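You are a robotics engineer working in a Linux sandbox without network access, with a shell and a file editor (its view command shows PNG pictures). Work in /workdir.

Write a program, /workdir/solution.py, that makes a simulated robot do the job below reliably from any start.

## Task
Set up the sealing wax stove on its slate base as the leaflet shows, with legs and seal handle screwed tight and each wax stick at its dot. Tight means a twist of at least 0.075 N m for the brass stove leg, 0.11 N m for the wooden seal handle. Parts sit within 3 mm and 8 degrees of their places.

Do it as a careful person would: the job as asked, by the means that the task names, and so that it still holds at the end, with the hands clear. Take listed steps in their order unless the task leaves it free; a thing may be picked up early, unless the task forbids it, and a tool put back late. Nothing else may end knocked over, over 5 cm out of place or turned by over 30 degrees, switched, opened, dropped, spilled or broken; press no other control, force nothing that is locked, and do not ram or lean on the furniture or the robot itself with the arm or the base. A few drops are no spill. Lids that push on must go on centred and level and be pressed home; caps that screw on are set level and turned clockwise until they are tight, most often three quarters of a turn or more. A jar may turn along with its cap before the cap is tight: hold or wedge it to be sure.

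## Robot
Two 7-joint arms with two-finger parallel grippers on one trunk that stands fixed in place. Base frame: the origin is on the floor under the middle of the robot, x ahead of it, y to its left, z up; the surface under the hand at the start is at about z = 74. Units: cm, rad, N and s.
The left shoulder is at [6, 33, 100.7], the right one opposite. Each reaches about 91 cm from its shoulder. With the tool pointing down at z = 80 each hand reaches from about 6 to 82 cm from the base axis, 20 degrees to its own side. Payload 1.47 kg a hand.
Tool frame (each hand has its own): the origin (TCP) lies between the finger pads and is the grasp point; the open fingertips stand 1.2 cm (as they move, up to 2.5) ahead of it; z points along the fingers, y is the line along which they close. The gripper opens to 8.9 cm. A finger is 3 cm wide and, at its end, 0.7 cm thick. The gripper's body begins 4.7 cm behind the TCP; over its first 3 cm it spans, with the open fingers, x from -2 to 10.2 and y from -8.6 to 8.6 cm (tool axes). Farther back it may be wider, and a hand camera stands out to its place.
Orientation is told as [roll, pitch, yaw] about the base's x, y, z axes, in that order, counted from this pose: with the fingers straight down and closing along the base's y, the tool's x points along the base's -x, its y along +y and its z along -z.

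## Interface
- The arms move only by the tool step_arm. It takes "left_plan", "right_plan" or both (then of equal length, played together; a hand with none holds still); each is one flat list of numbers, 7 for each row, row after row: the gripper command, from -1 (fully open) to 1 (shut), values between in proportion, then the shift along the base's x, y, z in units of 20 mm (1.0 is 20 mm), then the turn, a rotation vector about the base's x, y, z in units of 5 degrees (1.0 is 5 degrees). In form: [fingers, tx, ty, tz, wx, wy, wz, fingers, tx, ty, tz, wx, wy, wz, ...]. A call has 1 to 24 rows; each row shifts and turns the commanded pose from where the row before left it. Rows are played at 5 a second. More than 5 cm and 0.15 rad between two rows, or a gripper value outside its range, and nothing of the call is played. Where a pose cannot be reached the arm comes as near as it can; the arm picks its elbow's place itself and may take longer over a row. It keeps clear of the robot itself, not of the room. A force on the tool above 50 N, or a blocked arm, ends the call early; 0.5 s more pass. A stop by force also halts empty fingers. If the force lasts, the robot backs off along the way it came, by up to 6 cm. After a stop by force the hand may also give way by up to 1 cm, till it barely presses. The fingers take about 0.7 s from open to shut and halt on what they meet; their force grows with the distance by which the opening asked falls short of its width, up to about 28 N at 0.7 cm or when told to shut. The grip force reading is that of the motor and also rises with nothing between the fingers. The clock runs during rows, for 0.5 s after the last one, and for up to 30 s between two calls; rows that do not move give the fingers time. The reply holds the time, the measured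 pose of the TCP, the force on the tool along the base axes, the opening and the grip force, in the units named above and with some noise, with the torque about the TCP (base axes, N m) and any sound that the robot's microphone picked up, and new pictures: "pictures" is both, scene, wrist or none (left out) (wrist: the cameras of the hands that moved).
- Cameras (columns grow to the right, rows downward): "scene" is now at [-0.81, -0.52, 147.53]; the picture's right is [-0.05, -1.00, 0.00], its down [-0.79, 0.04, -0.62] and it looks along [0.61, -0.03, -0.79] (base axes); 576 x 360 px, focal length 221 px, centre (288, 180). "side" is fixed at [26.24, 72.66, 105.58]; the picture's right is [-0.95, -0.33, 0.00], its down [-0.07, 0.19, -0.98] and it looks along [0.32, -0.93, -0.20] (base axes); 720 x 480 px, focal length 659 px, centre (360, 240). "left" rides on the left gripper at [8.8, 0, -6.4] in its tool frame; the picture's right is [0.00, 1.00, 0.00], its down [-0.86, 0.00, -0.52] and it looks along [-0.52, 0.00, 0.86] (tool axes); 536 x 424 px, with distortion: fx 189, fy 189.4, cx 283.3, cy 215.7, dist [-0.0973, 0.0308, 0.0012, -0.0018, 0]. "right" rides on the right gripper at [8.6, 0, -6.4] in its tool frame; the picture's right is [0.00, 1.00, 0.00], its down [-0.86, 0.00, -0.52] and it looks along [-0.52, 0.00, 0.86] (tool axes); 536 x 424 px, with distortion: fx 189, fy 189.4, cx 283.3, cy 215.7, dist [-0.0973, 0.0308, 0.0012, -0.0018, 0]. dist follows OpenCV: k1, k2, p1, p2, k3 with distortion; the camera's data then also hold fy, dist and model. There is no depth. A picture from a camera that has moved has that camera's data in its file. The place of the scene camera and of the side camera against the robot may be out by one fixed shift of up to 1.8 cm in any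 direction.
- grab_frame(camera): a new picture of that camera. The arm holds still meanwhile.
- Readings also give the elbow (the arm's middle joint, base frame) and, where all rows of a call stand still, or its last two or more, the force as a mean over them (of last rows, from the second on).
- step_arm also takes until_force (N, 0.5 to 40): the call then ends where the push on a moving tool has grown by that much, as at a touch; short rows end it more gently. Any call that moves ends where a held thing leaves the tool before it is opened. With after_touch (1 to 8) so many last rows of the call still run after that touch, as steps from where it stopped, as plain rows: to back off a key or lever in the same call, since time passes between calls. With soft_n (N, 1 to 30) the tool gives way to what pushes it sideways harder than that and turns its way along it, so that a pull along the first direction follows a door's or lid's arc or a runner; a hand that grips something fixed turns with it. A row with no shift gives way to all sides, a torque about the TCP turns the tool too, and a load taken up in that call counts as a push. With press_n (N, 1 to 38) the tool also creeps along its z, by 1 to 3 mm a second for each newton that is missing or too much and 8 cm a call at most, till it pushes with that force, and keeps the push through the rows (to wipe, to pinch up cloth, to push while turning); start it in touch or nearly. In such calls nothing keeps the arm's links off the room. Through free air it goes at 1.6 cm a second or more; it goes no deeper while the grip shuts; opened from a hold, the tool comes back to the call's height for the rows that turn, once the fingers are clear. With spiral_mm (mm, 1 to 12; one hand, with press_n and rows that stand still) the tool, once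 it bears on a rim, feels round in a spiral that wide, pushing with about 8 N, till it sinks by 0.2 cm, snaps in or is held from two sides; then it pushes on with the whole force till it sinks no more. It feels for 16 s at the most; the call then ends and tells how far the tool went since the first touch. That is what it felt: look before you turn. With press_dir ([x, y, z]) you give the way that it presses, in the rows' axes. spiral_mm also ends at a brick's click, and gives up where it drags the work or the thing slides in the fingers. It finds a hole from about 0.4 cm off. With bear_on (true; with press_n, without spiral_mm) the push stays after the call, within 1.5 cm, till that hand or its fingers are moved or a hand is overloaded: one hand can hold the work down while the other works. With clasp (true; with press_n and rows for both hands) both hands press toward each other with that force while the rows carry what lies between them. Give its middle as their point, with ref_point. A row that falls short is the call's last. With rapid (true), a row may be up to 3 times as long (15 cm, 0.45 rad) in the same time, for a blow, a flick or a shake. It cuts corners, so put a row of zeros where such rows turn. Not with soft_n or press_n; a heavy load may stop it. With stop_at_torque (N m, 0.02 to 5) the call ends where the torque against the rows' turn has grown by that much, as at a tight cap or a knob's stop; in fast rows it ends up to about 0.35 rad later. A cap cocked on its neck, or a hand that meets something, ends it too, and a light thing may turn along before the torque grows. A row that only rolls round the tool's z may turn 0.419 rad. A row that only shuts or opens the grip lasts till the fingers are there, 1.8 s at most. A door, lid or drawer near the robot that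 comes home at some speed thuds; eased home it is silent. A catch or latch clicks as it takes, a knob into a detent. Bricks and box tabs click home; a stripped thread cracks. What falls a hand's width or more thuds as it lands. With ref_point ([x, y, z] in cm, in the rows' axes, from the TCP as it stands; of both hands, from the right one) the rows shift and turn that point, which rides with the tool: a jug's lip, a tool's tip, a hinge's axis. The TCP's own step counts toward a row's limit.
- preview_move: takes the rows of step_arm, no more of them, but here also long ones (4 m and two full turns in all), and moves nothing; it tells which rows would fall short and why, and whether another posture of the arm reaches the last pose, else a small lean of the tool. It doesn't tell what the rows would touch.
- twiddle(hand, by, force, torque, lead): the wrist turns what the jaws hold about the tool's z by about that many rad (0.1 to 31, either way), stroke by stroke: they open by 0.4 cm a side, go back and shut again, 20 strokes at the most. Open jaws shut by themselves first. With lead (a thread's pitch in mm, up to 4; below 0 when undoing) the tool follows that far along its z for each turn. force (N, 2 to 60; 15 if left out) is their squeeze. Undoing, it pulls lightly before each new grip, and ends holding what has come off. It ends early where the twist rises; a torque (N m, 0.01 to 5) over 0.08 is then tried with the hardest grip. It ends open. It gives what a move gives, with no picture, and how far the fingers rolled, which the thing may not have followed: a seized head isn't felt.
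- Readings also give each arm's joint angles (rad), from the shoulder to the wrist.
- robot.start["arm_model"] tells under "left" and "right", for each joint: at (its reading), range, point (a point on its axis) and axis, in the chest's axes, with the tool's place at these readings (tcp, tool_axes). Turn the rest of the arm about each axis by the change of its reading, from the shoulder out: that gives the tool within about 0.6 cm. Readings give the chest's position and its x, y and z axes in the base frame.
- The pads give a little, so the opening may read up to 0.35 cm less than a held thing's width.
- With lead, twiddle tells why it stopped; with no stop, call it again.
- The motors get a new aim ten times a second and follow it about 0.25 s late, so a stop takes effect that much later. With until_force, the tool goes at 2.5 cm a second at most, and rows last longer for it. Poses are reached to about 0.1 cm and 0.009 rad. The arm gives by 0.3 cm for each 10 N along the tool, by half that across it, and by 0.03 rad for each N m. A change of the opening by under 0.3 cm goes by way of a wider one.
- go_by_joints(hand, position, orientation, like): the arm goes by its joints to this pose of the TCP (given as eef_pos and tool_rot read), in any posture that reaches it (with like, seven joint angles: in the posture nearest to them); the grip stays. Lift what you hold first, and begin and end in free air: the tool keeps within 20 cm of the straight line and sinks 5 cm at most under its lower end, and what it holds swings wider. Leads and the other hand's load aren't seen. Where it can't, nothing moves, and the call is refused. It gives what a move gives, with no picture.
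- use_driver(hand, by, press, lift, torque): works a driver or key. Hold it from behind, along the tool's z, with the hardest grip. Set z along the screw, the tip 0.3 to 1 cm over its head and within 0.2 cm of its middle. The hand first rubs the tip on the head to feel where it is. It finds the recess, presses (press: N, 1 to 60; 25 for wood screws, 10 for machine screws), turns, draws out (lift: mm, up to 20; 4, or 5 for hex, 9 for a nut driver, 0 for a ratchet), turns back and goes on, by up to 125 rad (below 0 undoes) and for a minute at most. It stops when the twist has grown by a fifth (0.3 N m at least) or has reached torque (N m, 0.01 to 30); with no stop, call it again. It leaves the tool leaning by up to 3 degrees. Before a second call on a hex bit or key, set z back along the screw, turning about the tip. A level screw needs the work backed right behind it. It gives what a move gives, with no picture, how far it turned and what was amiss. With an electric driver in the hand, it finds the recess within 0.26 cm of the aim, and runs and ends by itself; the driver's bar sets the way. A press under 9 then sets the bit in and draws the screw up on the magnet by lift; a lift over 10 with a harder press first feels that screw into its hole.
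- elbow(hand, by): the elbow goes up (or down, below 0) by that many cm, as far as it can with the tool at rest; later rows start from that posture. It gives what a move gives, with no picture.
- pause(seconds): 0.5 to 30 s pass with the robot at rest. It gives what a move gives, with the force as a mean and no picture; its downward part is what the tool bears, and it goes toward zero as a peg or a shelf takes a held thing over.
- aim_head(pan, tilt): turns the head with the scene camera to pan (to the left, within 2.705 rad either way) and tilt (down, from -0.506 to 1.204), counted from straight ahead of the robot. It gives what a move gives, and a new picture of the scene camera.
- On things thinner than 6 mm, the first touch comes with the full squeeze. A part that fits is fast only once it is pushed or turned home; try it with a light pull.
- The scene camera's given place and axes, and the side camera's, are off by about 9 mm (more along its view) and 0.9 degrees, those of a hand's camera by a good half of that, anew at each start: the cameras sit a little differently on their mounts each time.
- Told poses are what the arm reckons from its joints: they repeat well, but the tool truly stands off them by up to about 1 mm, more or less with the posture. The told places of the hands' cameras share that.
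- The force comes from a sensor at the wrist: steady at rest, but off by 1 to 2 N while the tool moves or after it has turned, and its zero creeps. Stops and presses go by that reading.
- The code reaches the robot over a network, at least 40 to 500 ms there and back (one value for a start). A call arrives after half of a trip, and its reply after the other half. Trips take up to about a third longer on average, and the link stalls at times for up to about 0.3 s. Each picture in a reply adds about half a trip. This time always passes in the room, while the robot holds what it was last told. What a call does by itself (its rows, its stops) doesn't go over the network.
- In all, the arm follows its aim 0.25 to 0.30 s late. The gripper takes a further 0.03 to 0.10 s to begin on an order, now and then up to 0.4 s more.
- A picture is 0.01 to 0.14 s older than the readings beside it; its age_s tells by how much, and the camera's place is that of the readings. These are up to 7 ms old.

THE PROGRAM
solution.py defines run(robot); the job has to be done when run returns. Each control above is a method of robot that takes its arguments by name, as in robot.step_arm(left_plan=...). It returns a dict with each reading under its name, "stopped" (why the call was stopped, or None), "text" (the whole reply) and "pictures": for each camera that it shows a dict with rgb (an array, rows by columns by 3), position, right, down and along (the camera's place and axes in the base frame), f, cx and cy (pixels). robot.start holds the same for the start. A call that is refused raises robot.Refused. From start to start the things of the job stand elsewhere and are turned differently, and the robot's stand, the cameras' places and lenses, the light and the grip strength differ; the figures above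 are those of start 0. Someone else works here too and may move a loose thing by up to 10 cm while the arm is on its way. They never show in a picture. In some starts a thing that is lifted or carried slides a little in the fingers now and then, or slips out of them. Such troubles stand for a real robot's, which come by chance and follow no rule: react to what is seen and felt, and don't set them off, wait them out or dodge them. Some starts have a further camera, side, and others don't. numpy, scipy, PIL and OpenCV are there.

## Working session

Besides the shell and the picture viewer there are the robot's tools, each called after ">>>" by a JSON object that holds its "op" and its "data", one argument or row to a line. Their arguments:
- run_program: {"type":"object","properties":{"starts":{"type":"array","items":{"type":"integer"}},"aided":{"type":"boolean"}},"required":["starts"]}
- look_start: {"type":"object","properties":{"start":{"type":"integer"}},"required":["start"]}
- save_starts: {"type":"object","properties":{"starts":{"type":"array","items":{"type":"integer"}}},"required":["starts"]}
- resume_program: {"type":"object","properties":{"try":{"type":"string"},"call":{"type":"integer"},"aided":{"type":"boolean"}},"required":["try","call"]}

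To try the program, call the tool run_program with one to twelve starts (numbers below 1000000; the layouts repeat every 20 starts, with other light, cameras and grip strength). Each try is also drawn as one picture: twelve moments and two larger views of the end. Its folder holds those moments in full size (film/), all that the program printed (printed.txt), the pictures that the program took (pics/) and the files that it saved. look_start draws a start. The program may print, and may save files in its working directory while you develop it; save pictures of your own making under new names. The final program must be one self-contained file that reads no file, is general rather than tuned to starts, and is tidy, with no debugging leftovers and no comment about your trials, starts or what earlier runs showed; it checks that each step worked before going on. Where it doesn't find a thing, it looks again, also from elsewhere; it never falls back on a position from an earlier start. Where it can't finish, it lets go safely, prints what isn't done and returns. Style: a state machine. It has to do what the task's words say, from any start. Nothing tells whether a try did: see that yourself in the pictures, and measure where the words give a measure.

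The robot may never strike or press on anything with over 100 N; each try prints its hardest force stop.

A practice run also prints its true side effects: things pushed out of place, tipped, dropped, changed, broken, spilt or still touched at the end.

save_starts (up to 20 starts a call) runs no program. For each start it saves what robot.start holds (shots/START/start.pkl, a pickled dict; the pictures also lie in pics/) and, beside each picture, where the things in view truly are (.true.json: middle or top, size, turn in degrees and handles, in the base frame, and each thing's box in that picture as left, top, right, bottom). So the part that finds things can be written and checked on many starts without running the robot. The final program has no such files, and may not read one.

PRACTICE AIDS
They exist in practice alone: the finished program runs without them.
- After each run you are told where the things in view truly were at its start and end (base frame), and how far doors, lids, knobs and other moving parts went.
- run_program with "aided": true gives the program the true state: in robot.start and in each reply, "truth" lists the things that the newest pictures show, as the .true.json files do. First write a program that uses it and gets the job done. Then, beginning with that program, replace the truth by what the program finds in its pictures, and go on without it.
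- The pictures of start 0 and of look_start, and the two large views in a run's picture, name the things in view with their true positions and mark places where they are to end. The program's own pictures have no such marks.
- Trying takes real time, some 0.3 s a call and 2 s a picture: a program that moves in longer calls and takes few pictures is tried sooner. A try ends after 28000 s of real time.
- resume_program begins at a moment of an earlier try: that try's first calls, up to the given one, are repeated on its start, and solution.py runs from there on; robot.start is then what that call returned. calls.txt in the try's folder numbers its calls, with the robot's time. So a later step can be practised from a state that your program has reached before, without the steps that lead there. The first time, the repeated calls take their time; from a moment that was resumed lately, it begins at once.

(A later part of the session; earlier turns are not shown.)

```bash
    torque: float = 0.0  # in N m, with a margin over what counts as tight
    lead: float = 0.0    # of its thread, in mm


@dataclass(eq=False)
class Part:
    kind: Kind
    seat: np.ndarray         # its place, in the slate's frame
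    pose: np.ndarray = None  # where it was last seen
    lost: bool = True
    done: bool = False
    turned: float = 0.0      # how far it has been screwed on
    tries: int = 0

    @property
    def middle(self):
        return apply(self.pose, self.kind.shape.middle)


def spun(count, pose=np.eye(4), span=360):
    return [yaw(angle * span / 360) @ pose for angle in circle(count)]


def pinched_at(height, count):
    return spun(count, shift(z=height) @ TOOL_DOWN)


TEA_LIGHT_KIND = Kind("tea light", TEA_LIGHT, "white", spun(1) + spun(4, pitch(25 * DEG)) + spun(12, pitch(PI / 2)),
                      spun(24), 3.8, pinched_at(1.1, 24), (0.45, 0.3), entry=0.5)
LEG_KIND = Kind("stove leg", LEG, "brass", spun(1) + spun(24, pitch(PI / 2)),
                spun(24), 1.44, pinched_at(4.05, 24), (1.1, 0.5, 0.3), entry=1.0, proud=0.3, torque=0.115, lead=1.0)
TRIVET_KIND = Kind("trivet", TRIVET, "copper", spun(8, span=120),
                   spun(3), 4.2, pinched_at(1.0, 36), (0.7, 0.5, 0.3), entry=0.8)
SPOON_KIND = Kind("melting spoon", SPOON, "rosewood", spun(30, pitch(-5 * DEG)), spun(1), 1.0,
                  [shift(x, 0, 1.17) @ roll(angle) @ pinch for x in (-5.2, -7) for angle in circle(24)
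                   for pinch in pinched_at(0, 2)], (0.6, 0.45, 0.3), entry=1.1)
SEAL_KIND = Kind("seal", SEAL, "brass", spun(4, span=90) + spun(12, pitch(PI / 2)) + spun(12, pitch(125 * DEG)),
                 spun(4), 2.4, pinched_at(1.15, 4), (0.45, 0.3), entry=0.8, proud=0.2)
HANDLE_KIND = Kind("seal handle", HANDLE, "rosewood", spun(1) + spun(24, pitch(85 * DEG)),
                   spun(24), 2.44, pinched_at(5.5, 24), (1.2, 0.75, 0.5), entry=0.8, proud=0.36, torque=0.165, lead=1.25)
STICK_KINDS = {colour: Kind(f"{colour} wax stick", shape, colour, spun(3, span=90) + spun(12, pitch(PI / 2), 180),
                            spun(4), 1.1, pinched_at(5.6, 4), (1.2, 0.45, 0.25), entry=1.4)
               for colour, shape in (("red", RED_STICK), ("green", GREEN_STICK))}


def leaflet_steps(dot_colours):
    return [Part(TEA_LIGHT_KIND, STOVE @ shift(z=-0.5)),
            *[Part(LEG_KIND, stud) for stud in STUDS],
            Part(TRIVET_KIND, STOVE @ shift(z=4.7) @ yaw(30 * DEG)),
            Part(SPOON_KIND, STOVE @ shift(z=4.8) @ yaw(-PI / 2)),
            Part(SEAL_KIND, POCKET @ shift(z=-0.8)),
            Part(HANDLE_KIND, POCKET @ shift(z=1.0)),
            *[Part(STICK_KINDS[colour], socket @ shift(z=-1.4)) for colour, socket in zip(dot_colours, SOCKETS)]]


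E
cat > src/60_scene.py <<'E'
# ---------------------------------------------------------------- what is known of the table

GOOD_FIT = 0.55


def rim(shape, size):
    return shape.cloud[(abs(shape.cloud[:, :2]) > size[:2] / 2 - 0.01).any(1)]


class Scene:
    RIMS = rim(BOARD, BOARD_SIZE), rim(SLATE, SLATE_SIZE)

    def __init__(self, board):
        self.board, self.slate = board, board @ SLATE_ON_BOARD
        self.marks = slate_marks([])
        self.parts = []

    def ground(self, points):
        """The height of the table, the board or the slate under each point."""
        height = np.full(np.shape(points)[:-1], self.board[2, 3] - BOARD_SIZE[2])
        for pose, size in ((self.board, BOARD_SIZE), (self.slate, SLATE_SIZE)):
            height[(abs(apply(inv(pose), points)[..., :2]) < size[:2] / 2).all(-1)] = pose[2, 3]
        return height

    def things(self, but=None):
        """Points on all that stands on the board, the slate and the table."""
        return np.concatenate([apply(self.board, BOARD_FITTINGS.cloud), apply(self.slate, SLATE_FITTINGS.cloud)]
                              + [apply(part.pose, part.kind.shape.cloud) for part in self.parts
                                 if part is not but and not part.lost])

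    def obstacles(self, but=None):
        return np.concatenate([self.things(but), apply(self.board, LEAFLET.cloud),
                               apply(self.board, self.RIMS[0]), apply(self.slate, self.RIMS[1])])

    def safe_height(self, but=None):
        return self.things(but)[:, 2].max() + 1.5

    def screen(self, views, target, but=None, more=np.zeros((0, 3))):
        cloud = np.concatenate([self.things(but), apply(self.slate, SLATE.cloud), more])
        for view in views:
            view.screen(cloud, target)

    def free_spots(self, part):
        """Places on the board with room round them, the best first."""
        spots = apply(self.board, grid([-8, -6], np.arange(-20, 21, 2.0), [0]).reshape(-1, 3))
        room = cKDTree(self.things(part)[:, :2]).query(spots[:, :2])[0]
        chosen = []
        for spot in spots[np.argsort(0.05 * norm(spots - part.middle, axis=1) - np.minimum(room, 8))]:
            if all(norm(spot - other) > 7 for other in chosen):
                chosen.append(spot)
        return chosen[:3]

    def track_slate(self, views):
        for view in views:
            view.screen(self.things(), self.slate[:3, 3])
        pose, share = fit_slate(self.slate, views, self.marks)
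        if share > GOOD_FIT:
            self.slate = pose

    def rested(self, kind, pose):
        """The pose as it would be with the part lying flat, and with it leaning over an edge."""
        shape, middle = kind.shape, apply(pose, kind.shape.middle)
        ups = np.array([(rest @ turn)[2, :3] for rest in kind.rests for turn in kind.turns]) @ pose[:3, :3].T
        flat = nudged(pose, turn=swing(ups[ups[:, 2].argmax()], UP), about=middle)
        points = apply(flat, shape.cloud)
        drops = np.unique(self.ground(points)) - points[:, 2].min()
        leaning = []
        for axis, angle in itertools.product(self.board[:3, :2].T, np.arange(-42, 43, 1.5) * DEG):
            leant = nudged(flat, turn=axis * angle, about=middle)
            points = apply(leant, shape.cloud)
            leaning.append(((self.ground(points) - points[:, 2]).max(), abs(angle), leant))
        lift, angle, leant = min(leaning, key=lambda entry: entry[0])
        poses = [nudged(flat, UP * drops[abs(drops).argmin()])] + [nudged(leant, UP * lift)] * bool(angle > 2 * DEG)
        return [each for each in poses if abs(apply(each, shape.middle)[2] - middle[2]) < 0.6]

    def refine(self, part, pose, views):
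        """The best fit near a pose, and its score; one that rests on the ground is preferred."""
        shape = part.kind.shape
        self.screen(views, pose[:3, 3], part)
        pose = fit(shape, pose, views)
        fits = [(quality(shape, pose, views) - 0.06, pose)]
        for rested in self.rested(part.kind, pose):
            rested = fit(shape, rested, views, ties=(0, 0, 60, 3000, 3000, 0), reaches=(4, 3, 2, 2))
            fits.append((quality(shape, rested, views), rested))
        return max(fits, key=lambda entry: entry[0])

    def taken(self, part, pose):
        """Whether another thing is known to be there."""
        others = [apply(self.slate, SLATE_FITTINGS.cloud[SLATE_FITTINGS.cloud[:, 2] > 1.1])]
        others += [apply(each.pose, each.kind.shape.cloud) for each in self.parts if each is not part and not each.lost]
        gaps = cKDTree(np.concatenate(others)).query(apply(pose, part.kind.shape.cloud), distance_upper_bound=1)[0]
        return np.mean(gaps < 0.4) > 0.3

    def search(self, part, views, centre, radius):
        """Looks for a part round a point; tells whether it was found."""
        spots = grid(np.arange(-22, 30, 0.25), np.arange(-55, 55, 0.25), [0])[:, :, 0]
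        ground = apply(self.board, spots)
        ground[..., 2] = self.ground(ground)
        under_leaflet = (spots[..., 0] > LEAFLET.cloud[:, 0].min()) & (abs(spots[..., 1]) < LEAFLET.cloud[:, 1].max())
        allowed = ~under_leaflet & (norm((ground - centre)[..., :2], axis=-1) < radius)
        rough = (entry for entry in candidates(part.kind, views, ground, allowed) if not self.taken(part, entry[1]))
        found = []
        for colour, pose in itertools.islice(rough, 8):
            score, pose = self.refine(part, pose, views)
            if score > GOOD_FIT and colour > 0.2 and not self.taken(part, pose):
                found.append((score + 0.3 * colour, pose))
        if found:
            part.pose, part.lost = max(found, key=lambda entry: entry[0])[1], False
        return bool(found)

    def track(self, part, views):
        """Checks that every view shows the part where it was, and refines its pose."""
        score, pose = self.refine(part, part.pose, views)
        outlines = [Silhouette(part.kind.shape, pose, view).outline() for view in views]
        doubted = any(len(outline.points) > 40 and edge_share([outline]) < 0.4 for outline in outlines)
        if score < GOOD_FIT + 0.1 or doubted or self.taken(part, pose):
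            return False
        part.pose, part.lost = pose, False
        return True

    def seated(self, part, views):
        """Whether the views show the part in its place, or on its thread and ready to be screwed down."""
        kind, seat = part.kind, self.slate @ part.seat
        rise = kind.proud if kind.torque and not part.done else 0
        self.screen(views, seat[:3, 3], part)
        level = fit(kind.shape, nudged(seat, UP * rise / 2), views, ties=(5, 5, 5, 3000, 3000, 30), reaches=(4, 3, 2, 2))
        free = fit(kind.shape, level, views)
        score, miss = quality(kind.shape, level, views), level[:3, 3] - seat[:3, 3]
        askew = tilt(free) > 6 * DEG and quality(kind.shape, free, views) > score + 0.06
        if score < GOOD_FIT or askew or norm(miss[:2]) > 0.28 or not -0.25 < miss[2] < rise + 0.2:
            return False
        part.pose, part.lost = level, False
        return True


E
cat > src/70_planner.py <<'E'
# ---------------------------------------------------------------- choosing a grasp

Plan = namedtuple("Plan", "cost arm grasp opening goal")  # the grasp is the tool's pose in the part's frame
LEANS = np.r_[np.arange(-180, 180, 15), -22, -8, 8, 22] * DEG
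SIDESTEPS = (0, -0.5, 0.5, -0.75, 0.75, -1.0, 1.0, -1.2, 1.2)
LETTING_GO = 0.7


def grasps(kind):
    """All grasps of a part with their costs: deep, central and square ones are cheap."""
    options = np.array(list(itertools.product(LEANS, SIDESTEPS, kind.depths)))
    offsets = np.array([pitch(lean) @ shift(side, 0, depth - fingertip(kind.width)) for lean, side, depth in options])
    lean, side, depth = abs(options.T)
    costs = 0.5 * side ** 2 + 1.5 * (1 - depth / depth.max()) + 0.5 * lean + (kind.torque > 0) * (lean + side > 0)
    pinches = np.array(kind.pinches)
    off_centre = 0.4 * norm(pinches[:, :2, 3], axis=1)
    return (pinches[:, None] @ offsets).reshape(-1, 4, 4), (off_centre[:, None] + costs).ravel()


def strain(arm, tools):
    """The cost of tool poses for an arm; infinite where it could not rise from them."""
    raised = tools.copy()
    raised[..., 2, 3] += 6
    slack, twist = arm.chain.slack(raised), abs(arm.chain.twist(tools))
    slant = np.arccos(np.clip(-tools[..., 2, 2], -1, 1))
    costs = 0.2 * np.maximum(0, 3 - slack) + np.maximum(0, twist - 2.4) + 1.5 * slant ** 2
    return np.where((slack > 0.8) & (twist < 2.85) & (slant < 78 * DEG), costs, np.inf)


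class Room:
    """Judges the room that the hand has near a place while its fingers go from one opening to another."""

    def __init__(self, scene, part, place, opening):
        cloud = scene.obstacles(part)
        self.scene, self.cloud = scene, cloud[norm(cloud - place, axis=1) < 26]
        self.boxes = np.concatenate([gripper_boxes(part.kind.width)[:2], gripper_boxes(opening)])
        self.corners = box_corners(self.boxes)
        self.margins = np.where(self.corners[:, 2] > 0, 0.09, 0.6)

    def cost(self, tool):
        corners = apply(tool, self.corners)
        if (corners[:, 2] - self.scene.ground(corners) < self.margins).any():
            return np.inf
        gap = clearance(tool, self.boxes[:6], self.cloud)
        if gap > 0.08:
            gap = min(gap, clearance(tool, self.boxes[6:], self.cloud))
        return 5 * max(0, 0.6 - gap) if gap > 0.08 else np.inf


def plan_move(scene, part, arms, goals):
    """The cheapest way to take a part from where it lies to one of the goal poses, or None.

    arms maps each arm to the cost of using it.
    """
    kind, goals = part.kind, np.array(goals)
    holds, hold_costs = grasps(kind)
    openings = [(kind.width + extra, cost) for extra, cost in ((1.4, 0), (0.6, 0.6))]
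    pick_rooms = [Room(scene, part, part.middle, opening) for opening, _ in openings]
    goal_room = Room(scene, part, goals[0, :3, 3], kind.width + LETTING_GO)
    nearly_shut = gripper_boxes(kind.width + 0.3)
    best = Plan(np.inf, None, None, None, None)
    for arm, arm_cost in arms.items():
        picks = part.pose @ holds
        twists = arm.chain.twist(picks)
        costs = arm_cost + hold_costs + strain(arm, picks) + 0.04 * abs(twists - arm.chain.twist(arm.pose))
        usable = np.flatnonzero(np.isfinite(costs))
        puts = goals @ holds[usable, None]
        totals = costs[usable, None] + strain(arm, puts) + 0.12 * abs(arm.chain.twist(puts) - twists[usable, None])
        for row in np.argsort(totals.min(1)):
            grasp, pick = holds[usable[row]], picks[usable[row]]
            if totals[row].min() >= best.cost:
                break
            if clearance(grasp, nearly_shut, kind.shape.cloud) < 0.1:
                continue
            cramp, opening = min((room.cost(pick) + cost, width) for room, (width, cost) in zip(pick_rooms, openings))
            if totals[row].min() + cramp >= best.cost or arm.chain.posture(pick) is None:
                continue
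            for column in np.argsort(totals[row]):
                if totals[row, column] + cramp >= best.cost:
                    break
                cost = totals[row, column] + cramp + goal_room.cost(puts[row, column])
                if cost < best.cost and arm.chain.posture(puts[row, column]) is not None:
                    best = Plan(cost, arm, grasp, opening, goals[column])
    return best if best.arm else None


def standing_on(spot, shape, attitude):
    """The pose in which a shape, turned as given, touches the ground with its middle over a spot."""
    turned = frame(-attitude[:3, 3]) @ attitude
    return frame(spot - np.r_[apply(turned, shape.middle)[:2], apply(turned, shape.corners)[:, 2].min()]) @ turned


def plan_aside(scene, part, arms):
    """A move to a free spot from which the part is easier to take: upright if possible, else on the way there."""
    stages = [spun(24)]
    if tilt(part.pose) > 110 * DEG:
        for angle in (125 * DEG, 90 * DEG):
            tipped = [nudged(part.pose, turn=turn[:3, 0] * angle) for turn in spun(24)]
            stages.append([pose for pose in tipped if tilt(pose) < 100 * DEG])
    stages.append(sorted(spun(24, part.pose), key=lambda pose: pose[0, 2])[:9])
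    for attitudes, spot in itertools.product(filter(len, stages), scene.free_spots(part)):
        plan = plan_move(scene, part, arms, [standing_on(spot, part.kind.shape, each) for each in attitudes])
        if plan:
            return plan
    return None


E
cat > src/80_job.py <<'E'
# ---------------------------------------------------------------- getting about and looking

class Worker:
    """Both arms at the table; one of them works while the other waits at its side."""

    def __init__(self, robot):
        self.robot = robot
        self.arms = [Arm(robot, "right"), Arm(robot, "left")]
        self.arm = None
        self.scene = None
        self.held, self.grasp = None, None

    def other(self):
        return next(arm for arm in self.arms if arm is not self.arm)

    def use(self, arm):
        if self.arm not in (None, arm):
            self.park(self.arm)
        self.arm = arm

    def arms_for(self, point):
        """The arms that may work at a point, each with the cost of choosing it."""
        across = point[1] - self.scene.board[1, 3]
        return {arm: 0.4 * (arm is not self.arm) + 0.08 * max(0, -arm.side * across)
                for arm in self.arms if arm.side * across > -15}

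    def park(self, arm):
        self.travel(arm, shift(30, self.scene.board[1, 3] + arm.side * 39, self.scene.board[2, 3] + 26)
                    @ yaw(PI) @ TOOL_DOWN)

    def raised(self, arm, pose):
        """The pose lifted till the hand and its load clear all on the table, and drawn in to stay in reach."""
        points = box_corners(gripper_boxes(2))
        if self.held and arm is self.arm:
            points = np.concatenate([points, apply(inv(self.grasp), self.held.kind.shape.corners)])
        pose = nudged(pose, UP * max(0, self.scene.safe_height(self.held) - apply(pose, points)[:, 2].min()))
        inward = -yaw(arm.chain.bearing(pose[:3, 3]))[:3, 0]
        return nudged(pose, 1.1 * inward * max(0, 1 - arm.chain.slack(pose)))

    def travel(self, arm, goal):
        """Takes a hand up, across and down to a pose."""
        start, end = self.raised(arm, arm.pose), self.raised(arm, goal)
        joints = arm.chain.posture(end)
        if joints is None:
            raise Setback(f"the {arm.hand} arm cannot reach {goal[:3, 3].round()}")
        if norm(start[:3, 3] - arm.pose[:3, 3]) > 0.5:
            arm.move(start)
        cloud, boxes = self.scene.obstacles(self.held), gripper_boxes(arm.width)
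        cloud = cloud[cloud[:, 2] > self.scene.slate[2, 3] + 3]
        swung = [arm.chain.forward(each)[0] for each in np.linspace(arm.read("joint angles"), joints, 20)[1:-1]]
        loaded = self.held and arm is self.arm
        if loaded or min(clearance(pose, boxes, cloud) for pose in swung) < 0.9 or not arm.swing_to(end, joints):
            spin = ((joints[6] - arm.read("joint angles")[6]) * arm.chain.sense
                    - arm.chain.bearing(end[:3, 3]) + arm.chain.bearing(start[:3, 3]))
            straight = [self.raised(arm, pose) for pose in line(start, end, 2.5, spin)]
            bulge = np.sin(np.linspace(0, PI, len(straight) + 1)[1:])
            ways = [[nudged(pose, np.array([-1, 0, 0.4]) * bow * part) for pose, part in zip(straight, bulge)]
                    for bow in (0, 4, 8, 12)]
            way = max(ways, key=lambda poses: min([0.9] + [clearance(pose, boxes, cloud) for pose in poses[:-1]]))
            arm.go([pose for a, b in zip([arm.pose] + way, way) for pose in line(a, b, 4)])
        if norm(goal[:3, 3] - end[:3, 3]) > 0.1:
            arm.move(goal, 2.5)

    def look(self, arm):
        view = View(self.robot.grab_frame(camera=arm.hand)["pictures"][arm.hand], arm.mount, arm.offset)
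        for box in gripper_boxes(arm.width)[:11]:
            view.hide(apply(arm.pose, box_points(box, 3)))
        view.classify(self.scene.board)
        return view

    def look_from(self, arm, poses):
        self.use(arm)
        views = []
        for pose in poses:
            self.travel(arm, self.raised(arm, pose))
            if arm.width < FULL_WIDTH - 1:
                arm.fingers(FULL_WIDTH)
            views.append(self.look(arm))
        return views

    def overview(self, arm, round_number):
        """Views from high over an arm's half of the board; each round takes them from somewhere else."""
        x, spread, twist = [(-1, 0, 0), (-6, 6, 0.7), (3, -3, -0.7)][round_number % 3]
        return self.look_from(arm, [arm.pointing(apply(self.scene.board, (x, arm.side * (y + spread), 0)), 24, twist)
                                    for y in (27, 8)])

    def close_views(self, part, point):
        """Two views of a point from sides where nothing stands in the way; they differ from try to try."""
        arms = self.arms_for(point)
        arm, cloud = min(arms, key=arms.get), self.scene.obstacles(part)
        tree, twists = cKDTree(cloud), np.linspace(-2.5, 2.5, 11)
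        height = max(self.scene.safe_height() + 2.6 - point[2], 9)
        poses, costs = [], []
        for twist in twists:
            for extra in (0, 4, 8):
                pose = self.raised(arm, arm.pointing(point, height + extra, twist, back=0.6 * height - 5))
                cramped = clearance(pose, gripper_boxes(FULL_WIDTH), cloud) < 1.2 or arm.chain.posture(pose) is None
                if not cramped:
                    break
            sight = np.linspace(point, apply(pose, LENS), 20)[2:]
            poses.append(pose)
            costs.append(100 * cramped + 0.1 * extra + 0.3 * np.sum(tree.query(sight)[0] < 1.2))
        wanted = wrap(arm.chain.twist(arm.pose) + 2.0 * (part.tries % 3 == 2))
        pairs = [pair for pair in itertools.permutations(range(len(twists)), 2) if 3 <= abs(pair[0] - pair[1]) <= 4]
        pair = min(pairs, key=lambda p: costs[p[0]] + costs[p[1]] + 0.15 * abs(twists[p[0]] - wanted)
                   + 0.05 * abs(twists[p[1]]) - 0.1 * abs(p[0] - p[1]))
        if max(costs[index] for index in pair) >= 100:
            raise Setback(f"there is no room to look at the {part.kind.name}")
        return self.look_from(arm, [poses[index] for index in pair])

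    def side_view(self, point):
        """A view by the other hand of what the working hand holds, or None where it has no room."""
        helper, holder = self.other(), self.arm.pose
        hand = apply(holder, np.concatenate([box_points(box, 9) for box in gripper_boxes(self.arm.width)]))
        things = self.scene.obstacles(self.held)
        tree, choices = cKDTree(things), []
        for side, distance in itertools.product(np.arange(60, 181, 15) * DEG, (27, 31)):
            toward = yaw(helper.side * side + PI)
            eye = point - distance * (toward @ pitch(24 * DEG))[:3, 0]
            pose = frame(eye) @ toward @ pitch(-35 * DEG) @ TOOL_DOWN @ frame(-LENS)
            if (helper.chain.slack(pose) > 2 and helper.chain.posture(pose) is not None
                    and clearance(pose, gripper_boxes(FULL_WIDTH), np.concatenate([hand, things])) > 2.9):
                hidden = np.sum(tree.query(np.linspace(point, eye, 30)[3:])[0] < 1)
                choices.append((abs(abs(toward[:3, 0] @ holder[:3, 1]) - 0.75) + 0.02 * distance + 0.1 * hidden
                                + 0.3 * abs(side - PI / 2), pose))
        if not choices:
            return None
        pose = min(choices, key=lambda choice: choice[0])[1]
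        outside = nudged(pose, (0, helper.side * 8, 3))
        self.travel(helper, outside)
        helper.spread(FULL_WIDTH)
        helper.follow(line(helper.pose, pose, 3))
        view = self.look(helper)
        helper.move(outside)
        self.park(helper)
        self.scene.screen([view], point, self.held, hand)
        return view


# ---------------------------------------------------------------- the state machine

MOST_TRIES = 14


class Job(Worker):
    """Each state is a method that returns the next state, or None at the end."""

    def __init__(self, robot):
        super().__init__(robot)
        self.part = self.plan = self.views = None
        self.aside = False
        self.surveys = self.reviews = self.misses = self.setbacks = 0

    def find_table(self):
        for arm in self.arms:
            arm.move(nudged(arm.pose, UP * max(0, TABLE_HEIGHT + 27 - arm.pose[2, 3])))
            pose = shift(30, arm.side * 42, TABLE_HEIGHT + 29) @ yaw(PI) @ TOOL_DOWN
            arm.swing_to(pose, arm.chain.posture(pose))
        for pan, tip in ((0, 0.95), (-0.3, 0.85), (0.3, 1.05)):
            score, board = find_board(View(self.robot.aim_head(pan=pan, tilt=tip)["pictures"]["scene"]),
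                                      TABLE_HEIGHT + BOARD_SIZE[2])
            if score > 0.5:
                self.scene = Scene(board)
                return self.calibrate_cameras
        raise Setback("the board is not to be seen")

    def calibrate_cameras(self):
        scene, self.views = self.scene, []
        for arm in self.arms:
            arm.mount, arm.offset = np.eye(4), np.zeros(3)
            views = self.overview(arm, self.setbacks)
            _, rough = find_board(views[-1], scene.board[2, 3])
            views += self.look_from(arm, [arm.pointing((rough @ SLATE_ON_BOARD)[:3, 3], 14, twist, lean * DEG)
                                          for twist, lean in ((-1.9, 0), (0, 25), (1.9, 0))])
            arm.mount, board, slate = calibrate(views, rough, rough @ SLATE_ON_BOARD, slate_marks([]))
            colours = max(itertools.permutations(STICK_KINDS), key=lambda order: quality(slate_marks(order), slate, views))
            scene.marks = slate_marks(colours)
            if fit_slate(slate, views, scene.marks)[1] < 0.7:
                raise Setback(f"the {arm.hand} camera does not show the slate clearly")
            if arm is self.arms[0]:
                scene.board, scene.slate, scene.parts = board, slate, leaflet_steps(colours)
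            arm.offset = scene.slate[:3, 3] - slate[:3, 3]
            for view in views[:2]:
                view.pose = nudged(view.pose, arm.offset)
                self.views.append(view)
        return self.find_parts

    def survey(self):
        self.surveys += 1
        self.views = [view for arm in (self.arm, self.other()) for view in self.overview(arm, self.surveys)]
        return self.find_parts

    def find_parts(self):
        scene = self.scene
        loose = [part for part in scene.parts if not part.done]
        for part in loose:
            part.lost = part.lost or not scene.track(part, self.views)
        for part in sorted(loose, key=lambda each: (each.kind.stuff == "brass", each.kind is SEAL_KIND)):
            if part.lost:
                scene.search(part, self.views, scene.board[:3, 3], np.inf)
        return self.next_step

    def next_step(self):
        self.part = next((part for part in self.scene.parts if not part.done), None)
        return self.locate if self.part else self.review

    def locate(self):
        """Looks closely where the part was last; it may be there, in its seat, or gone."""
        scene, part = self.scene, self.part
        part.tries += 1
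        if part.tries > MOST_TRIES:
            return self.finish
        if part.pose is None:
            return self.survey
        point = part.middle
        self.views = self.close_views(part, point)
        if norm(point - apply(scene.slate @ part.seat, part.kind.shape.middle)) < 4:
            scene.track_slate(self.views)
            if scene.seated(part, self.views):
                part.done = not part.kind.torque
                return self.next_step if part.done else self.regrip
        for each in sorted(scene.parts, key=lambda other: other is part):
            if each is part or not (each.done or each.lost) and self.in_sight(each, point):
                if not scene.track(each, self.views) and not scene.search(each, self.views, each.middle, 13):
                    each.lost = each is part
        if part.lost:
            print(f"The {part.kind.name} is not where it was; looking over the table.")
            return self.survey
        return self.pick if norm((part.middle - point)[:2]) < 4 else self.locate

    def in_sight(self, part, point):
        pixels = [view.project(apply(part.pose, part.kind.shape.corners))[None] for view in self.views]
        return norm(part.middle - point) < 13 and all(sample(view.free, at).all() for view, at in zip(self.views, pixels))

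    def pick(self):
        scene, part, kind = self.scene, self.part, self.part.kind
        arms = self.arms_for(part.middle)
        plan = plan_move(scene, part, arms, [scene.slate @ part.seat @ shift(z=kind.proud) @ turn for turn in kind.turns])
        self.aside = plan is None or tilt(part.pose) > 50 * DEG and kind is not SPOON_KIND
        self.plan = plan = plan_aside(scene, part, arms) if self.aside else plan
        if plan is None:
            raise Setback(f"there is no room to take hold of the {kind.name}")
        arm = plan.arm
        self.use(arm)
        above = part.pose @ plan.grasp @ shift(z=-self.standoff(plan.grasp))
        self.travel(arm, self.raised(arm, above))
        arm.spread(plan.opening)
        arm.move(above, 2)
        if not scene.track(part, self.views + [self.look(arm)]):
            print(f"The {kind.name} has moved.")
            return self.locate
        target = part.pose @ plan.grasp
        arm.settle(target @ shift(z=-self.standoff(plan.grasp)))
        if arm.feel(target[:3, 3] - arm.pose[:3, 3], stride=0.35, force=4):
            if norm(arm.pose[:3, 3] - target[:3, 3]) > 0.45:
                raise Setback(f"the fingers met something on the way to the {kind.name}")
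            arm.move(arm.pose @ shift(z=fingertip(plan.opening) - fingertip(kind.width) - 0.06))
        arm.fingers(0)
        if abs(arm.width - kind.width) > 0.3:
            arm.fingers(plan.opening)
            raise Setback(f"the fingers missed the {kind.name}")
        error = apply(inv(target), arm.pose[:3, 3])
        self.held, self.grasp, self.misses = part, plan.grasp @ shift(error[0], 0, error[2]), 0
        arm.move(nudged(arm.pose, UP * 2), 0.6)
        return self.set_aside if self.aside else self.carry

    def standoff(self, grasp):
        """How far the hand has to draw back for its fingertips to clear the part."""
        points = apply(inv(grasp), self.part.kind.shape.cloud)
        return fingertip(2) + 0.8 - points[abs(points[:, 0]) < 2, 2].min()

    def seat_pose(self, height):
        """The tool's pose with the part this far over its seat, in the turn that was planned."""
        seats = [self.scene.slate @ self.part.seat @ turn for turn in self.part.kind.turns]
        return min(seats, key=lambda seat: norm(turn_between(seat, self.plan.goal))) @ shift(z=height) @ self.grasp

    def check_hold(self):
        if abs(self.arm.width - self.held.kind.width) > 0.4:
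            raise Setback(f"the {self.held.kind.name} has slipped out of the fingers")

    def measure_hold(self, thoroughly):
        """Finds how the part sits in the fingers; the other hand helps where it has slid."""
        self.check_hold()
        scene, part, shape, tool = self.scene, self.part, self.part.kind.shape, self.arm.pose
        part.pose = tool @ inv(self.grasp)
        views = [self.look(self.arm)]
        scene.track_slate(views)
        scene.screen(views, part.middle, part)
        seen = fit(shape, part.pose, views, (20, 20, 1000, 3000, 3000, 20), tool[:3, :3])
        slid = norm(apply(seen, shape.middle) - part.middle) > 0.15 or quality(shape, seen, views) < GOOD_FIT
        if slid or thoroughly:
            views += filter(None, [self.side_view(part.middle)])
            self.check_hold()
            pads = apply(tool, (0, 0, 2))
            guesses = [nudged(part.pose, -UP * drop, tool[:3, 1] * angle * DEG, pads)
                       for drop, angle in itertools.product((0, 0.5), (0, -12, 12))]
            fits = [fit(shape, guess, views, (3, 30, 3, 1000, 10, 20), tool[:3, :3]) for guess in guesses]
            seen = max(fits, key=lambda pose: quality(shape, pose, views) - 0.3 * norm(turn_between(pose, part.pose)))
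        if quality(shape, seen, views) > GOOD_FIT - 0.1:
            part.pose, self.grasp = seen, inv(seen) @ tool

    def carry(self):
        self.travel(self.arm, self.seat_pose(self.part.kind.entry + 1.5))
        return self.seat

    def seat(self):
        arm, kind = self.arm, self.part.kind
        self.measure_hold(thoroughly=self.misses > 0)
        arm.settle(self.seat_pose(kind.entry + 0.5))
        arm.feel(-UP * (kind.entry + 0.9))
        if not self.has_sunk():
            arm.spiral(3 + self.misses)
            if not self.has_sunk():
                self.misses += 1
                print(f"The {kind.name} did not go in.")
                arm.move(self.seat_pose(kind.entry + 1.5), 0.6)
                return self.seat if self.misses < 3 else self.put_down
        self.part.pose = arm.pose @ inv(self.grasp)
        in_line = norm(self.grasp[:2, 3]) < 0.12 and tilt(self.grasp) > PI - 1.5 * DEG
        if kind.torque and in_line:
            self.held = None
            return self.screw
        self.let_go()
        return self.locate

    def has_sunk(self):
        """Takes the push off the part, and tells whether it is down in its seat."""
        arm, kind = self.arm, self.part.kind
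        self.check_hold()
        push = arm.read("ft_force")[2]
        if push > 3:
            arm.move(nudged(arm.pose, UP * GIVE * push))
        return arm.pose[2, 3] < self.seat_pose(kind.proud + 0.45 * (kind.entry - kind.proud))[2, 3]

    def let_go(self):
        arm = self.arm
        self.held.pose, self.held = arm.pose @ inv(self.grasp), None
        arm.fingers(self.part.kind.width + LETTING_GO)
        arm.move(arm.pose @ shift(z=-self.standoff(self.grasp)), 1)

    def set_aside(self):
        """Stands the part on a free spot, to take hold of it anew."""
        self.travel(self.arm, nudged(self.plan.goal, UP * 2.5) @ self.grasp)
        self.measure_hold(thoroughly=True)
        self.arm.move(nudged(self.plan.goal, UP * 0.7) @ self.grasp, 1)
        self.arm.feel(-UP * 1.3)
        self.let_go()
        return self.locate

    def put_down(self):
        """Lays what the hand holds on a free spot, as it is."""
        arm, part = self.arm, self.held
        tools = [standing_on(spot, part.kind.shape, arm.pose @ inv(self.grasp)) @ self.grasp
                 for spot in self.scene.free_spots(part)]
        self.travel(arm, nudged(min(tools, key=lambda tool: arm.chain.slack(tool) < 2), UP * 1.5))
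        arm.feel(-UP * 3)
        self.let_go()
        return self.locate

    def regrip(self):
        """Brings open fingers down round a part that stands on its thread, in line with it."""
        scene, part, kind = self.scene, self.part, self.part.kind
        self.grasp = kind.pinches[0] @ shift(z=kind.depths[0] - fingertip(kind.width))
        grip = scene.slate @ part.seat @ shift(z=kind.proud) @ self.grasp
        arm = max(self.arms, key=lambda each: min(each.chain.slack(grip), 2) + 0.1 * (each is self.arm))
        self.grasp = self.grasp @ yaw(-arm.chain.twist(grip))
        height = kind.proud + self.standoff(self.grasp)
        self.use(arm)
        self.travel(arm, self.raised(arm, scene.slate @ part.seat @ shift(z=height) @ self.grasp))
        scene.track_slate([self.look(arm)])
        arm.spread(kind.width + 1.2)
        arm.settle(scene.slate @ part.seat @ shift(z=height) @ self.grasp)
        if arm.feel(-UP * (height - kind.proud), stride=0.35, force=4):
            raise Setback(f"the fingers met something on the way to the {kind.name}")
        return self.screw

    def screw(self):
        arm, part, kind = self.arm, self.part, self.part.kind
        turned, tight = arm.twiddle(28, torque=kind.torque, lead=kind.lead)
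        part.turned += turned
        arm.move(nudged(arm.pose, UP * self.standoff(self.grasp)), 1)
        if not tight:
            raise Setback(f"the {kind.name} has not come tight")
        part.pose, part.done = self.scene.slate @ part.seat, True
        return self.next_step

    def review(self):
        return self.finish

    def recover(self):
        """Gets the hand into a safe state after a setback, and takes up the work again."""
        if not self.scene or not self.scene.parts or len(self.views or []) < 2:
            return self.find_table
        if self.held and abs(self.arm.width - self.held.kind.width) < 0.4:
            return self.put_down
        if self.held:
            pose = self.arm.pose @ inv(self.grasp)
            below = apply(pose, self.held.kind.shape.middle)
            self.held.pose = standing_on(np.r_[below[:2], self.scene.ground(below[None])], self.held.kind.shape, pose)
            self.held = None
            self.arm.fingers(self.arm.width + LETTING_GO)
        return self.next_step

    def finish(self):
        """Lets go of what is still held, takes the hands away and reports."""
        steps = [self.put_down] if self.held else []
        if self.scene:
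            steps += [lambda arm=arm: self.park(arm) for arm in self.arms]
        for step in steps:
            try:
                step()
            except Setback as setback:
                print(f"While clearing the hands: {setback}.")
        undone = [part.kind.name for part in self.scene.parts if not part.done] if self.scene else []
        if undone or not self.scene or not self.scene.parts:
            print(f"Not done: {', '.join(undone) or 'the whole stove'}.")
        else:
            print("The stove is set up.")


def run(robot):
    job = Job(robot)
    state = job.find_table
    while state:
        try:
            state = state()
        except Setback as setback:
            print(f"Setback: {setback}.")
            job.setbacks += 1
            state = job.recover if job.setbacks < 30 else job.finish
E
python3 - <<'E'
s=open('src/40_gripper.py').read()
s=s.replace("FULL_WIDTH = 8.86\n","FULL_WIDTH = 8.86\nLENS = np.array([8.7, 0, -6.4])\nGIVE = 0.03  # how far the arm yields along the tool, in cm per N\n")
open('src/40_gripper.py','w').write(s)
s=open('src/60_scene.py').read()
s=s.replace("GOOD_FIT = 0.55\n","TABLE_HEIGHT = 74  # roughly; the calibration measures it\nGOOD_FIT = 0.55\n")
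open('src/60_scene.py','w').write(s)
s=open('src/50_arm.py').read()
i=s.index('    def swing_to');j=s.index('    def twiddle')
s=s[:i]+'''    def swing_to(self, pose, joints):
        """Goes to a pose by the joints; tells whether the robot agreed to."""
        angles = Rotation.from_matrix((pose @ TOOL_DOWN)[:3, :3]).as_euler("xyz")
        try:
            stopped = self.call("go_by_joints", hand=self.hand, position=(pose[:3, 3] - self.offset).tolist(),
                                orientation=angles.tolist(), like=joints.tolist())
        except Setback:
            return False
        if stopped:
            raise Setback(stopped)
        return True

'''+s[j:]
open('src/50_arm.py','w').write(s)
s=open('src/80_job.py').read()
s=s.replace('''        for box in gripper_boxes(arm.width)[:11]:
            view.hide(apply(arm.pose, box_points(box, 3)))
''','''        boxes = gripper_boxes(arm.width)[:11]
        if self.held and arm is self.arm:
            boxes[:6, 0, 0] = 0.5  # a held part covers the far halves of the fingers
        for box in boxes:
            view.hide(apply(arm.pose, box_points(box, 3)))
''')
open('src/80_job.py','w').write(s)
E
cat > devwrap.py <<'E'


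# ======== DEV ONLY
import pickle, time, traceback
np.set_printoptions(precision=2, suppress=True, linewidth=200)
_LOG = []
def dlog(*a): _LOG.append(' '.join(str(x) for x in a))
_print = print
def print(*a): dlog('>>', *a); _print(*a)
class Rec:
    def __init__(s, robot):
        s.r, s.Refused, s.start, s.calls, s.t, s.truth = robot, robot.Refused, robot.start, [], 0, []
        s.note('start', {}, robot.start)
    def note(s, n, kw, r):
        if isinstance(r, dict):
            s.t = r.get('t', s.t); tr = r.get('truth')
            if tr and r.get('pictures'): s.truth = tr['things'] if isinstance(tr, dict) else tr
            extra = [l for l in r['text'].split('\n') if not l.startswith(('left_', 'right_', 'chest', 'head', 'truth', 't:', 'taken', 'stops so')) and 'joints allow' not in l and 'as was asked' not in l]
            if extra: dlog('     #%d' % len(s.calls), n, ' / '.join(extra).replace('; the commanded pose is now the measured one', '')[:260])
            r = {**r, 'pictures': {c: {k: v for k, v in p.items() if k != 'rgb'} for c, p in r['pictures'].items()}}
        s.calls.append((n, kw, r))
    def __getattr__(s, n):
        def f(**kw):
            try: r = getattr(s.r, n)(**kw)
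            except s.Refused as e:
                s.note(n, kw, str(e)); dlog('   REFUSED', n, e); raise
            s.note(n, kw, r); return r
        return f
def _terr(job, part):
    key = {'seal': 'brass seal'}.get(part.kind.name, part.kind.name); sh = part.kind.shape
    mid = (sh.corners.max(0) + sh.corners.min(0)) / 2
    b = job.scene.board[:3, 3]; off = b - [round(b[0] - 2.2) + 2.2, round(b[1]), 75.1]
    c = [(apply(part.pose @ tn, mid) - off - t['centre'], t) for t in job.robot.truth if key in t['name'] for tn in part.kind.turns]
    s = f'at {apply(part.pose, mid) - off} tilt {tilt(part.pose) / DEG:.1f}'
    if not c: return s
    e, t = min(c, key=lambda x: norm(x[0]))
    return s + f" err {e} true tilt {t['tilt']}" + ('' if sh.turned else f" dyaw {wrap((np.arctan2(part.pose[1, 0], part.pose[0, 0]) - t['yaw'] * DEG) * len(part.kind.turns)) / len(part.kind.turns) / DEG:.1f}")
def _after(cls, name, fn):
    old = getattr(cls, name)
    def new(self, *a, **k):
        r = old(self, *a, **k); fn(self, r, *a, **k); return r
    new.__name__ = name; setattr(cls, name, new)
def _state(name):
    old = getattr(Job, name)
    def new(self):
        global _J; _J = self
        dlog(f'[{len(self.robot.calls) - 1}] t={self.robot.t:.0f} cpu={time.process_time():.0f} {name}', self.part.kind.name if self.part else ''); return old(self)
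    setattr(Job, name, new)
for _n in 'find_table calibrate_cameras survey locate pick seat set_aside put_down regrip screw review recover finish'.split(): _state(_n)
_after(Job, 'find_parts', lambda j, r: [dlog('   ', p.kind.name, 'LOST' if p.lost else _terr(j, p)) for p in j.scene.parts if not p.done])
_after(Job, 'calibrate_cameras', lambda j, r: dlog('    slate', j.scene.slate[:3, 3], 'offset', j.arms[1].offset))
def _q(p, vs, pose=None): return np.array([quality(p.kind.shape, p.pose if pose is None else pose, [v]) for v in vs])
_after(Scene, 'track', lambda s, r, p, vs: (p is _J.part or not r) and dlog('    track', p.kind.name, r, _q(p, vs), _terr(_J, p)))
_after(Scene, 'search', lambda s, r, p, vs, c, rad: rad < 99 and dlog('    search', p.kind.name, r, _q(p, vs), _terr(_J, p)))
_after(Scene, 'seated', lambda s, r, p, vs: dlog('    seated', p.kind.name, r, _q(p, vs), 'off seat', p.pose[:3, 3] - (s.slate @ p.seat)[:3, 3], _terr(_J, p)))
_after(Job, 'measure_hold', lambda j, r, **k: dlog('    hold: vs plan', apply(inv(j.grasp), j.part.kind.shape.middle) - apply(inv(j.plan.grasp), j.part.kind.shape.middle), turn_between(inv(j.plan.grasp), inv(j.grasp)) / DEG, _terr(j, j.part), 'slate', j.scene.slate[:3, 3]))
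_after(Job, 'side_view', lambda j, r, *a: dlog('    SIDE VIEW', r is not None))
_after(Job, 'has_sunk', lambda j, r: dlog('    sunk', r, j.arm.pose[:3, 3] - j.seat_pose(0)[:3, 3], 'F', j.arm.read('ft_force')))
_pm = plan_move
def plan_move(scene, part, arms, goals):
    t = time.time(); p = _pm(scene, part, arms, goals)
    dlog('    plan', p and f'{p.arm.hand} cost {p.cost:.2f} tcp {p.grasp[:3, 3]} lean {180 - tilt(p.grasp) / DEG:.0f} slant {180 - tilt(part.pose @ p.grasp) / DEG:.0f} open {p.opening:.1f} twist {p.arm.chain.twist(part.pose @ p.grasp):.1f}>{p.arm.chain.twist(p.goal @ p.grasp):.1f}', f'{time.time() - t:.1f}s'); return p
_run = run
def run(robot):
    rec = Rec(robot)
    try: _run(rec)
    except Exception: print(traceback.format_exc()[-900:])
    finally:
        pickle.dump(rec.calls, open('calls.pkl', 'wb')); open('log.txt', 'w').write('\n'.join(_LOG) + '\n')
E
cat > build.sh <<'E'
#!/bin/bash
cd /workdir; cat src/*.py > solution.py
if [ "$1" = dev ]; then cat devwrap.py >> solution.py; fi
python3 -c "import time;t=time.time();import solution;print('built',round(time.time()-t,1),'s')"
E
chmod +x build.sh; ./build.sh dev
cat > d5.py <<'E'
from dev import *
cal=pickle.load(open('cal007.pkl','rb'))
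class Rb: pass
for s in (20,27,28,31,32,37):
    D=pickle.load(open(f'runs/007_start{s}/data.pkl','rb'));rb=Rb();rb.start=pickle.load(open(f'shots/{s-20}/start.pkl','rb'))
    j=Job(rb);j.scene=sc=Scene(cal[s,'right'][1]);sc.slate=cal[s,'right'][2];sc.parts=leaflet_steps(['red','green'])
    j.views=[mkview(p,T,w,cal[s,c][1],cal[s,c][0]) for tag,c,T,w,p,tr in D if tag=='survey']
    print(s,[find_board(v,75.1)[1][:2,3] for v in j.views[1::2]],end=' ')
    t=time.time();j.find_parts();print(round(time.time()-t,1))
    for p in sc.parts:
        if p.lost: print('  LOST',p.kind.name);continue
        t=time.time();k=p.kind;arms=j.arms_for(p.middle)
        pl=plan_aside(sc,p,arms) if tilt(p.pose)>1 else plan_move(sc,p,arms,[sc.slate@p.seat@shift(z=k.proud)@tn for tn in k.turns])
        if not pl or pl.cost>1.2 or s==20: print('  ',k.name,p.middle.round(),f'q{quality(k.shape,p.pose,j.views):.2f} t{tilt(p.pose)/DEG:.0f}',pl and f'{pl.arm.hand} {pl.cost:.2f} {pl.grasp[:3,3]} lean {180-tilt(pl.grasp)/DEG:.0f} slant {180-tilt(p.pose@pl.grasp)/DEG:.0f} {pl.opening:.1f}',f'{time.time()-t:.1f}s')
        p.pose=sc.slate@p.seat
E
python3 d5.py
```

```text
built 1.3 s
20 [array([ 57. , -12.5]), array([ 57.21, -11.14])] 16.1
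   tea light [73. 21. 75.] q0.92 t0 left 1.07 [-0.75  0.    3.11] lean 0 slant 0 5.2 1.5s
   stove leg [66.  5. 78.] q0.72 t0 left 1.71 [-0.17  0.1   5.48] lean 8 slant 8 2.8 0.1s
   stove leg [66. 11. 78.] q0.62 t0 left 1.79 [-0.32 -0.19  5.45] lean 15 slant 15 2.8 0.1s
   stove leg [66. 16. 78.] q0.55 t0 left 0.43 [-0.  -0.   5.5] lean 0 slant 0 2.8 0.1s
  LOST trivet
   melting spoon [ 44. -13.  75.] q0.72 t31 None 19.0s
   seal [ 51. -22.  76.] q0.90 t0 right 0.47 [0.   0.   3.24] lean 0 slant 0 3.8 0.0s
   seal handle [ 54. -36.  79.] q0.86 t2 right 0.43 [-0.    0.    6.84] lean 0 slant 2 3.8 0.1s
   red wax stick [ 63. -31.  79.] q0.65 t10 right 0.51 [ 0.   -0.    6.94] lean 0 slant 10 2.5 0.0s
   green wax stick [ 63. -37.  79.] q0.90 t0 right 0.47 [0.   0.   6.94] lean 0 slant 0 2.5 0.0s
27 [array([62., -7.]), array([62., -6.])] 14.8
   tea light [49. 17. 75.] q0.97 t25 left 1.94 [0.24 0.88 3.25] lean 8 slant 24 5.2 4.3s
   stove leg [71. 11. 78.] q0.84 t0 left 1.84 [-0.32 -0.19  5.45] lean 15 slant 15 2.8 0.1s
   stove leg [71. 16. 78.] q0.69 t0 left 1.81 [-0.36 -0.1   5.45] lean 15 slant 15 2.8 0.1s
   trivet [79. 22. 74.] q0.92 t0 left 1.67 [-0.26 -0.45  2.92] lean 15 slant 15 5.6 0.4s
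   melting spoon [55. -9. 77.] q0.87 t3 right 2.66 [-5.2  -0.5   3.04] lean 15 slant 12 2.4 0.1s
  LOST red wax stick
28 [array([61.93,  2.76]), array([62. ,  3.5])] 14.2
   trivet [51.  4. 76.] q0.69 t0 left 2.25 [-0.6   1.04  3.12] lean 0 slant 0 5.6 15.7s
   melting spoon [52. -7. 76.] q0.89 t5 left 3.63 [-5.2   0.    3.11] lean 0 slant 5 2.4 0.4s
   seal handle [ 56. -32.  75.] q0.77 t93 right 4.56 [-1.54  0.    6.16] lean 30 slant 63 3.8 0.2s
31 [array([ 57., -17.]), array([ 56.66, -16.27])] 13.6
   tea light [42. -2. 75.] q0.87 t2 right 1.97 [-0.72  0.19  3.11] lean 0 slant 2 5.2 3.5s
   stove leg [66. 10. 78.] q0.75 t0 left 1.84 [-0.32  0.19  5.45] lean 15 slant 15 2.8 0.1s
   stove leg [66.  1. 78.] q0.70 t0 left 2.00 [-0.32  0.19  5.45] lean 15 slant 15 2.8 0.1s
   stove leg [66.  5. 78.] q0.88 t0 left 1.57 [-0.19 -0.05  5.48] lean 8 slant 8 2.8 0.1s
   trivet [70. 19. 75.] q0.79 t0 left 2.04 [0.28 0.   2.97] lean 22 slant 22 5.6 1.8s
   melting spoon [ 51. -15.  76.] q0.72 t5 left 6.07 [-4.89 -0.57  3.31] lean 17 slant 15 1.6 9.7s
   seal [ 44. -39.  75.] q0.64 t148 right 4.04 [-0.63  0.   -1.18] lean 135 slant 14 3.8 2.2s
32 [array([56.95,  2.13]), array([57.14,  5.37])] 12.5
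   trivet [57. 36. 75.] q0.78 t11 left 1.92 [-0.14 -0.25  2.97] lean 22 slant 32 5.6 4.5s
   melting spoon [ 45. -28.  75.] q0.73 t17 None 12.4s
37 [array([72.51, 31.95]), array([90.8,  8.2])] 13.0
   melting spoon [ 55. -32.  75.] q0.82 t37 right 5.72 [-5.67  1.01  2.92] lean 31 slant 6 2.4 4.0s
  LOST seal
  LOST red wax stick
```

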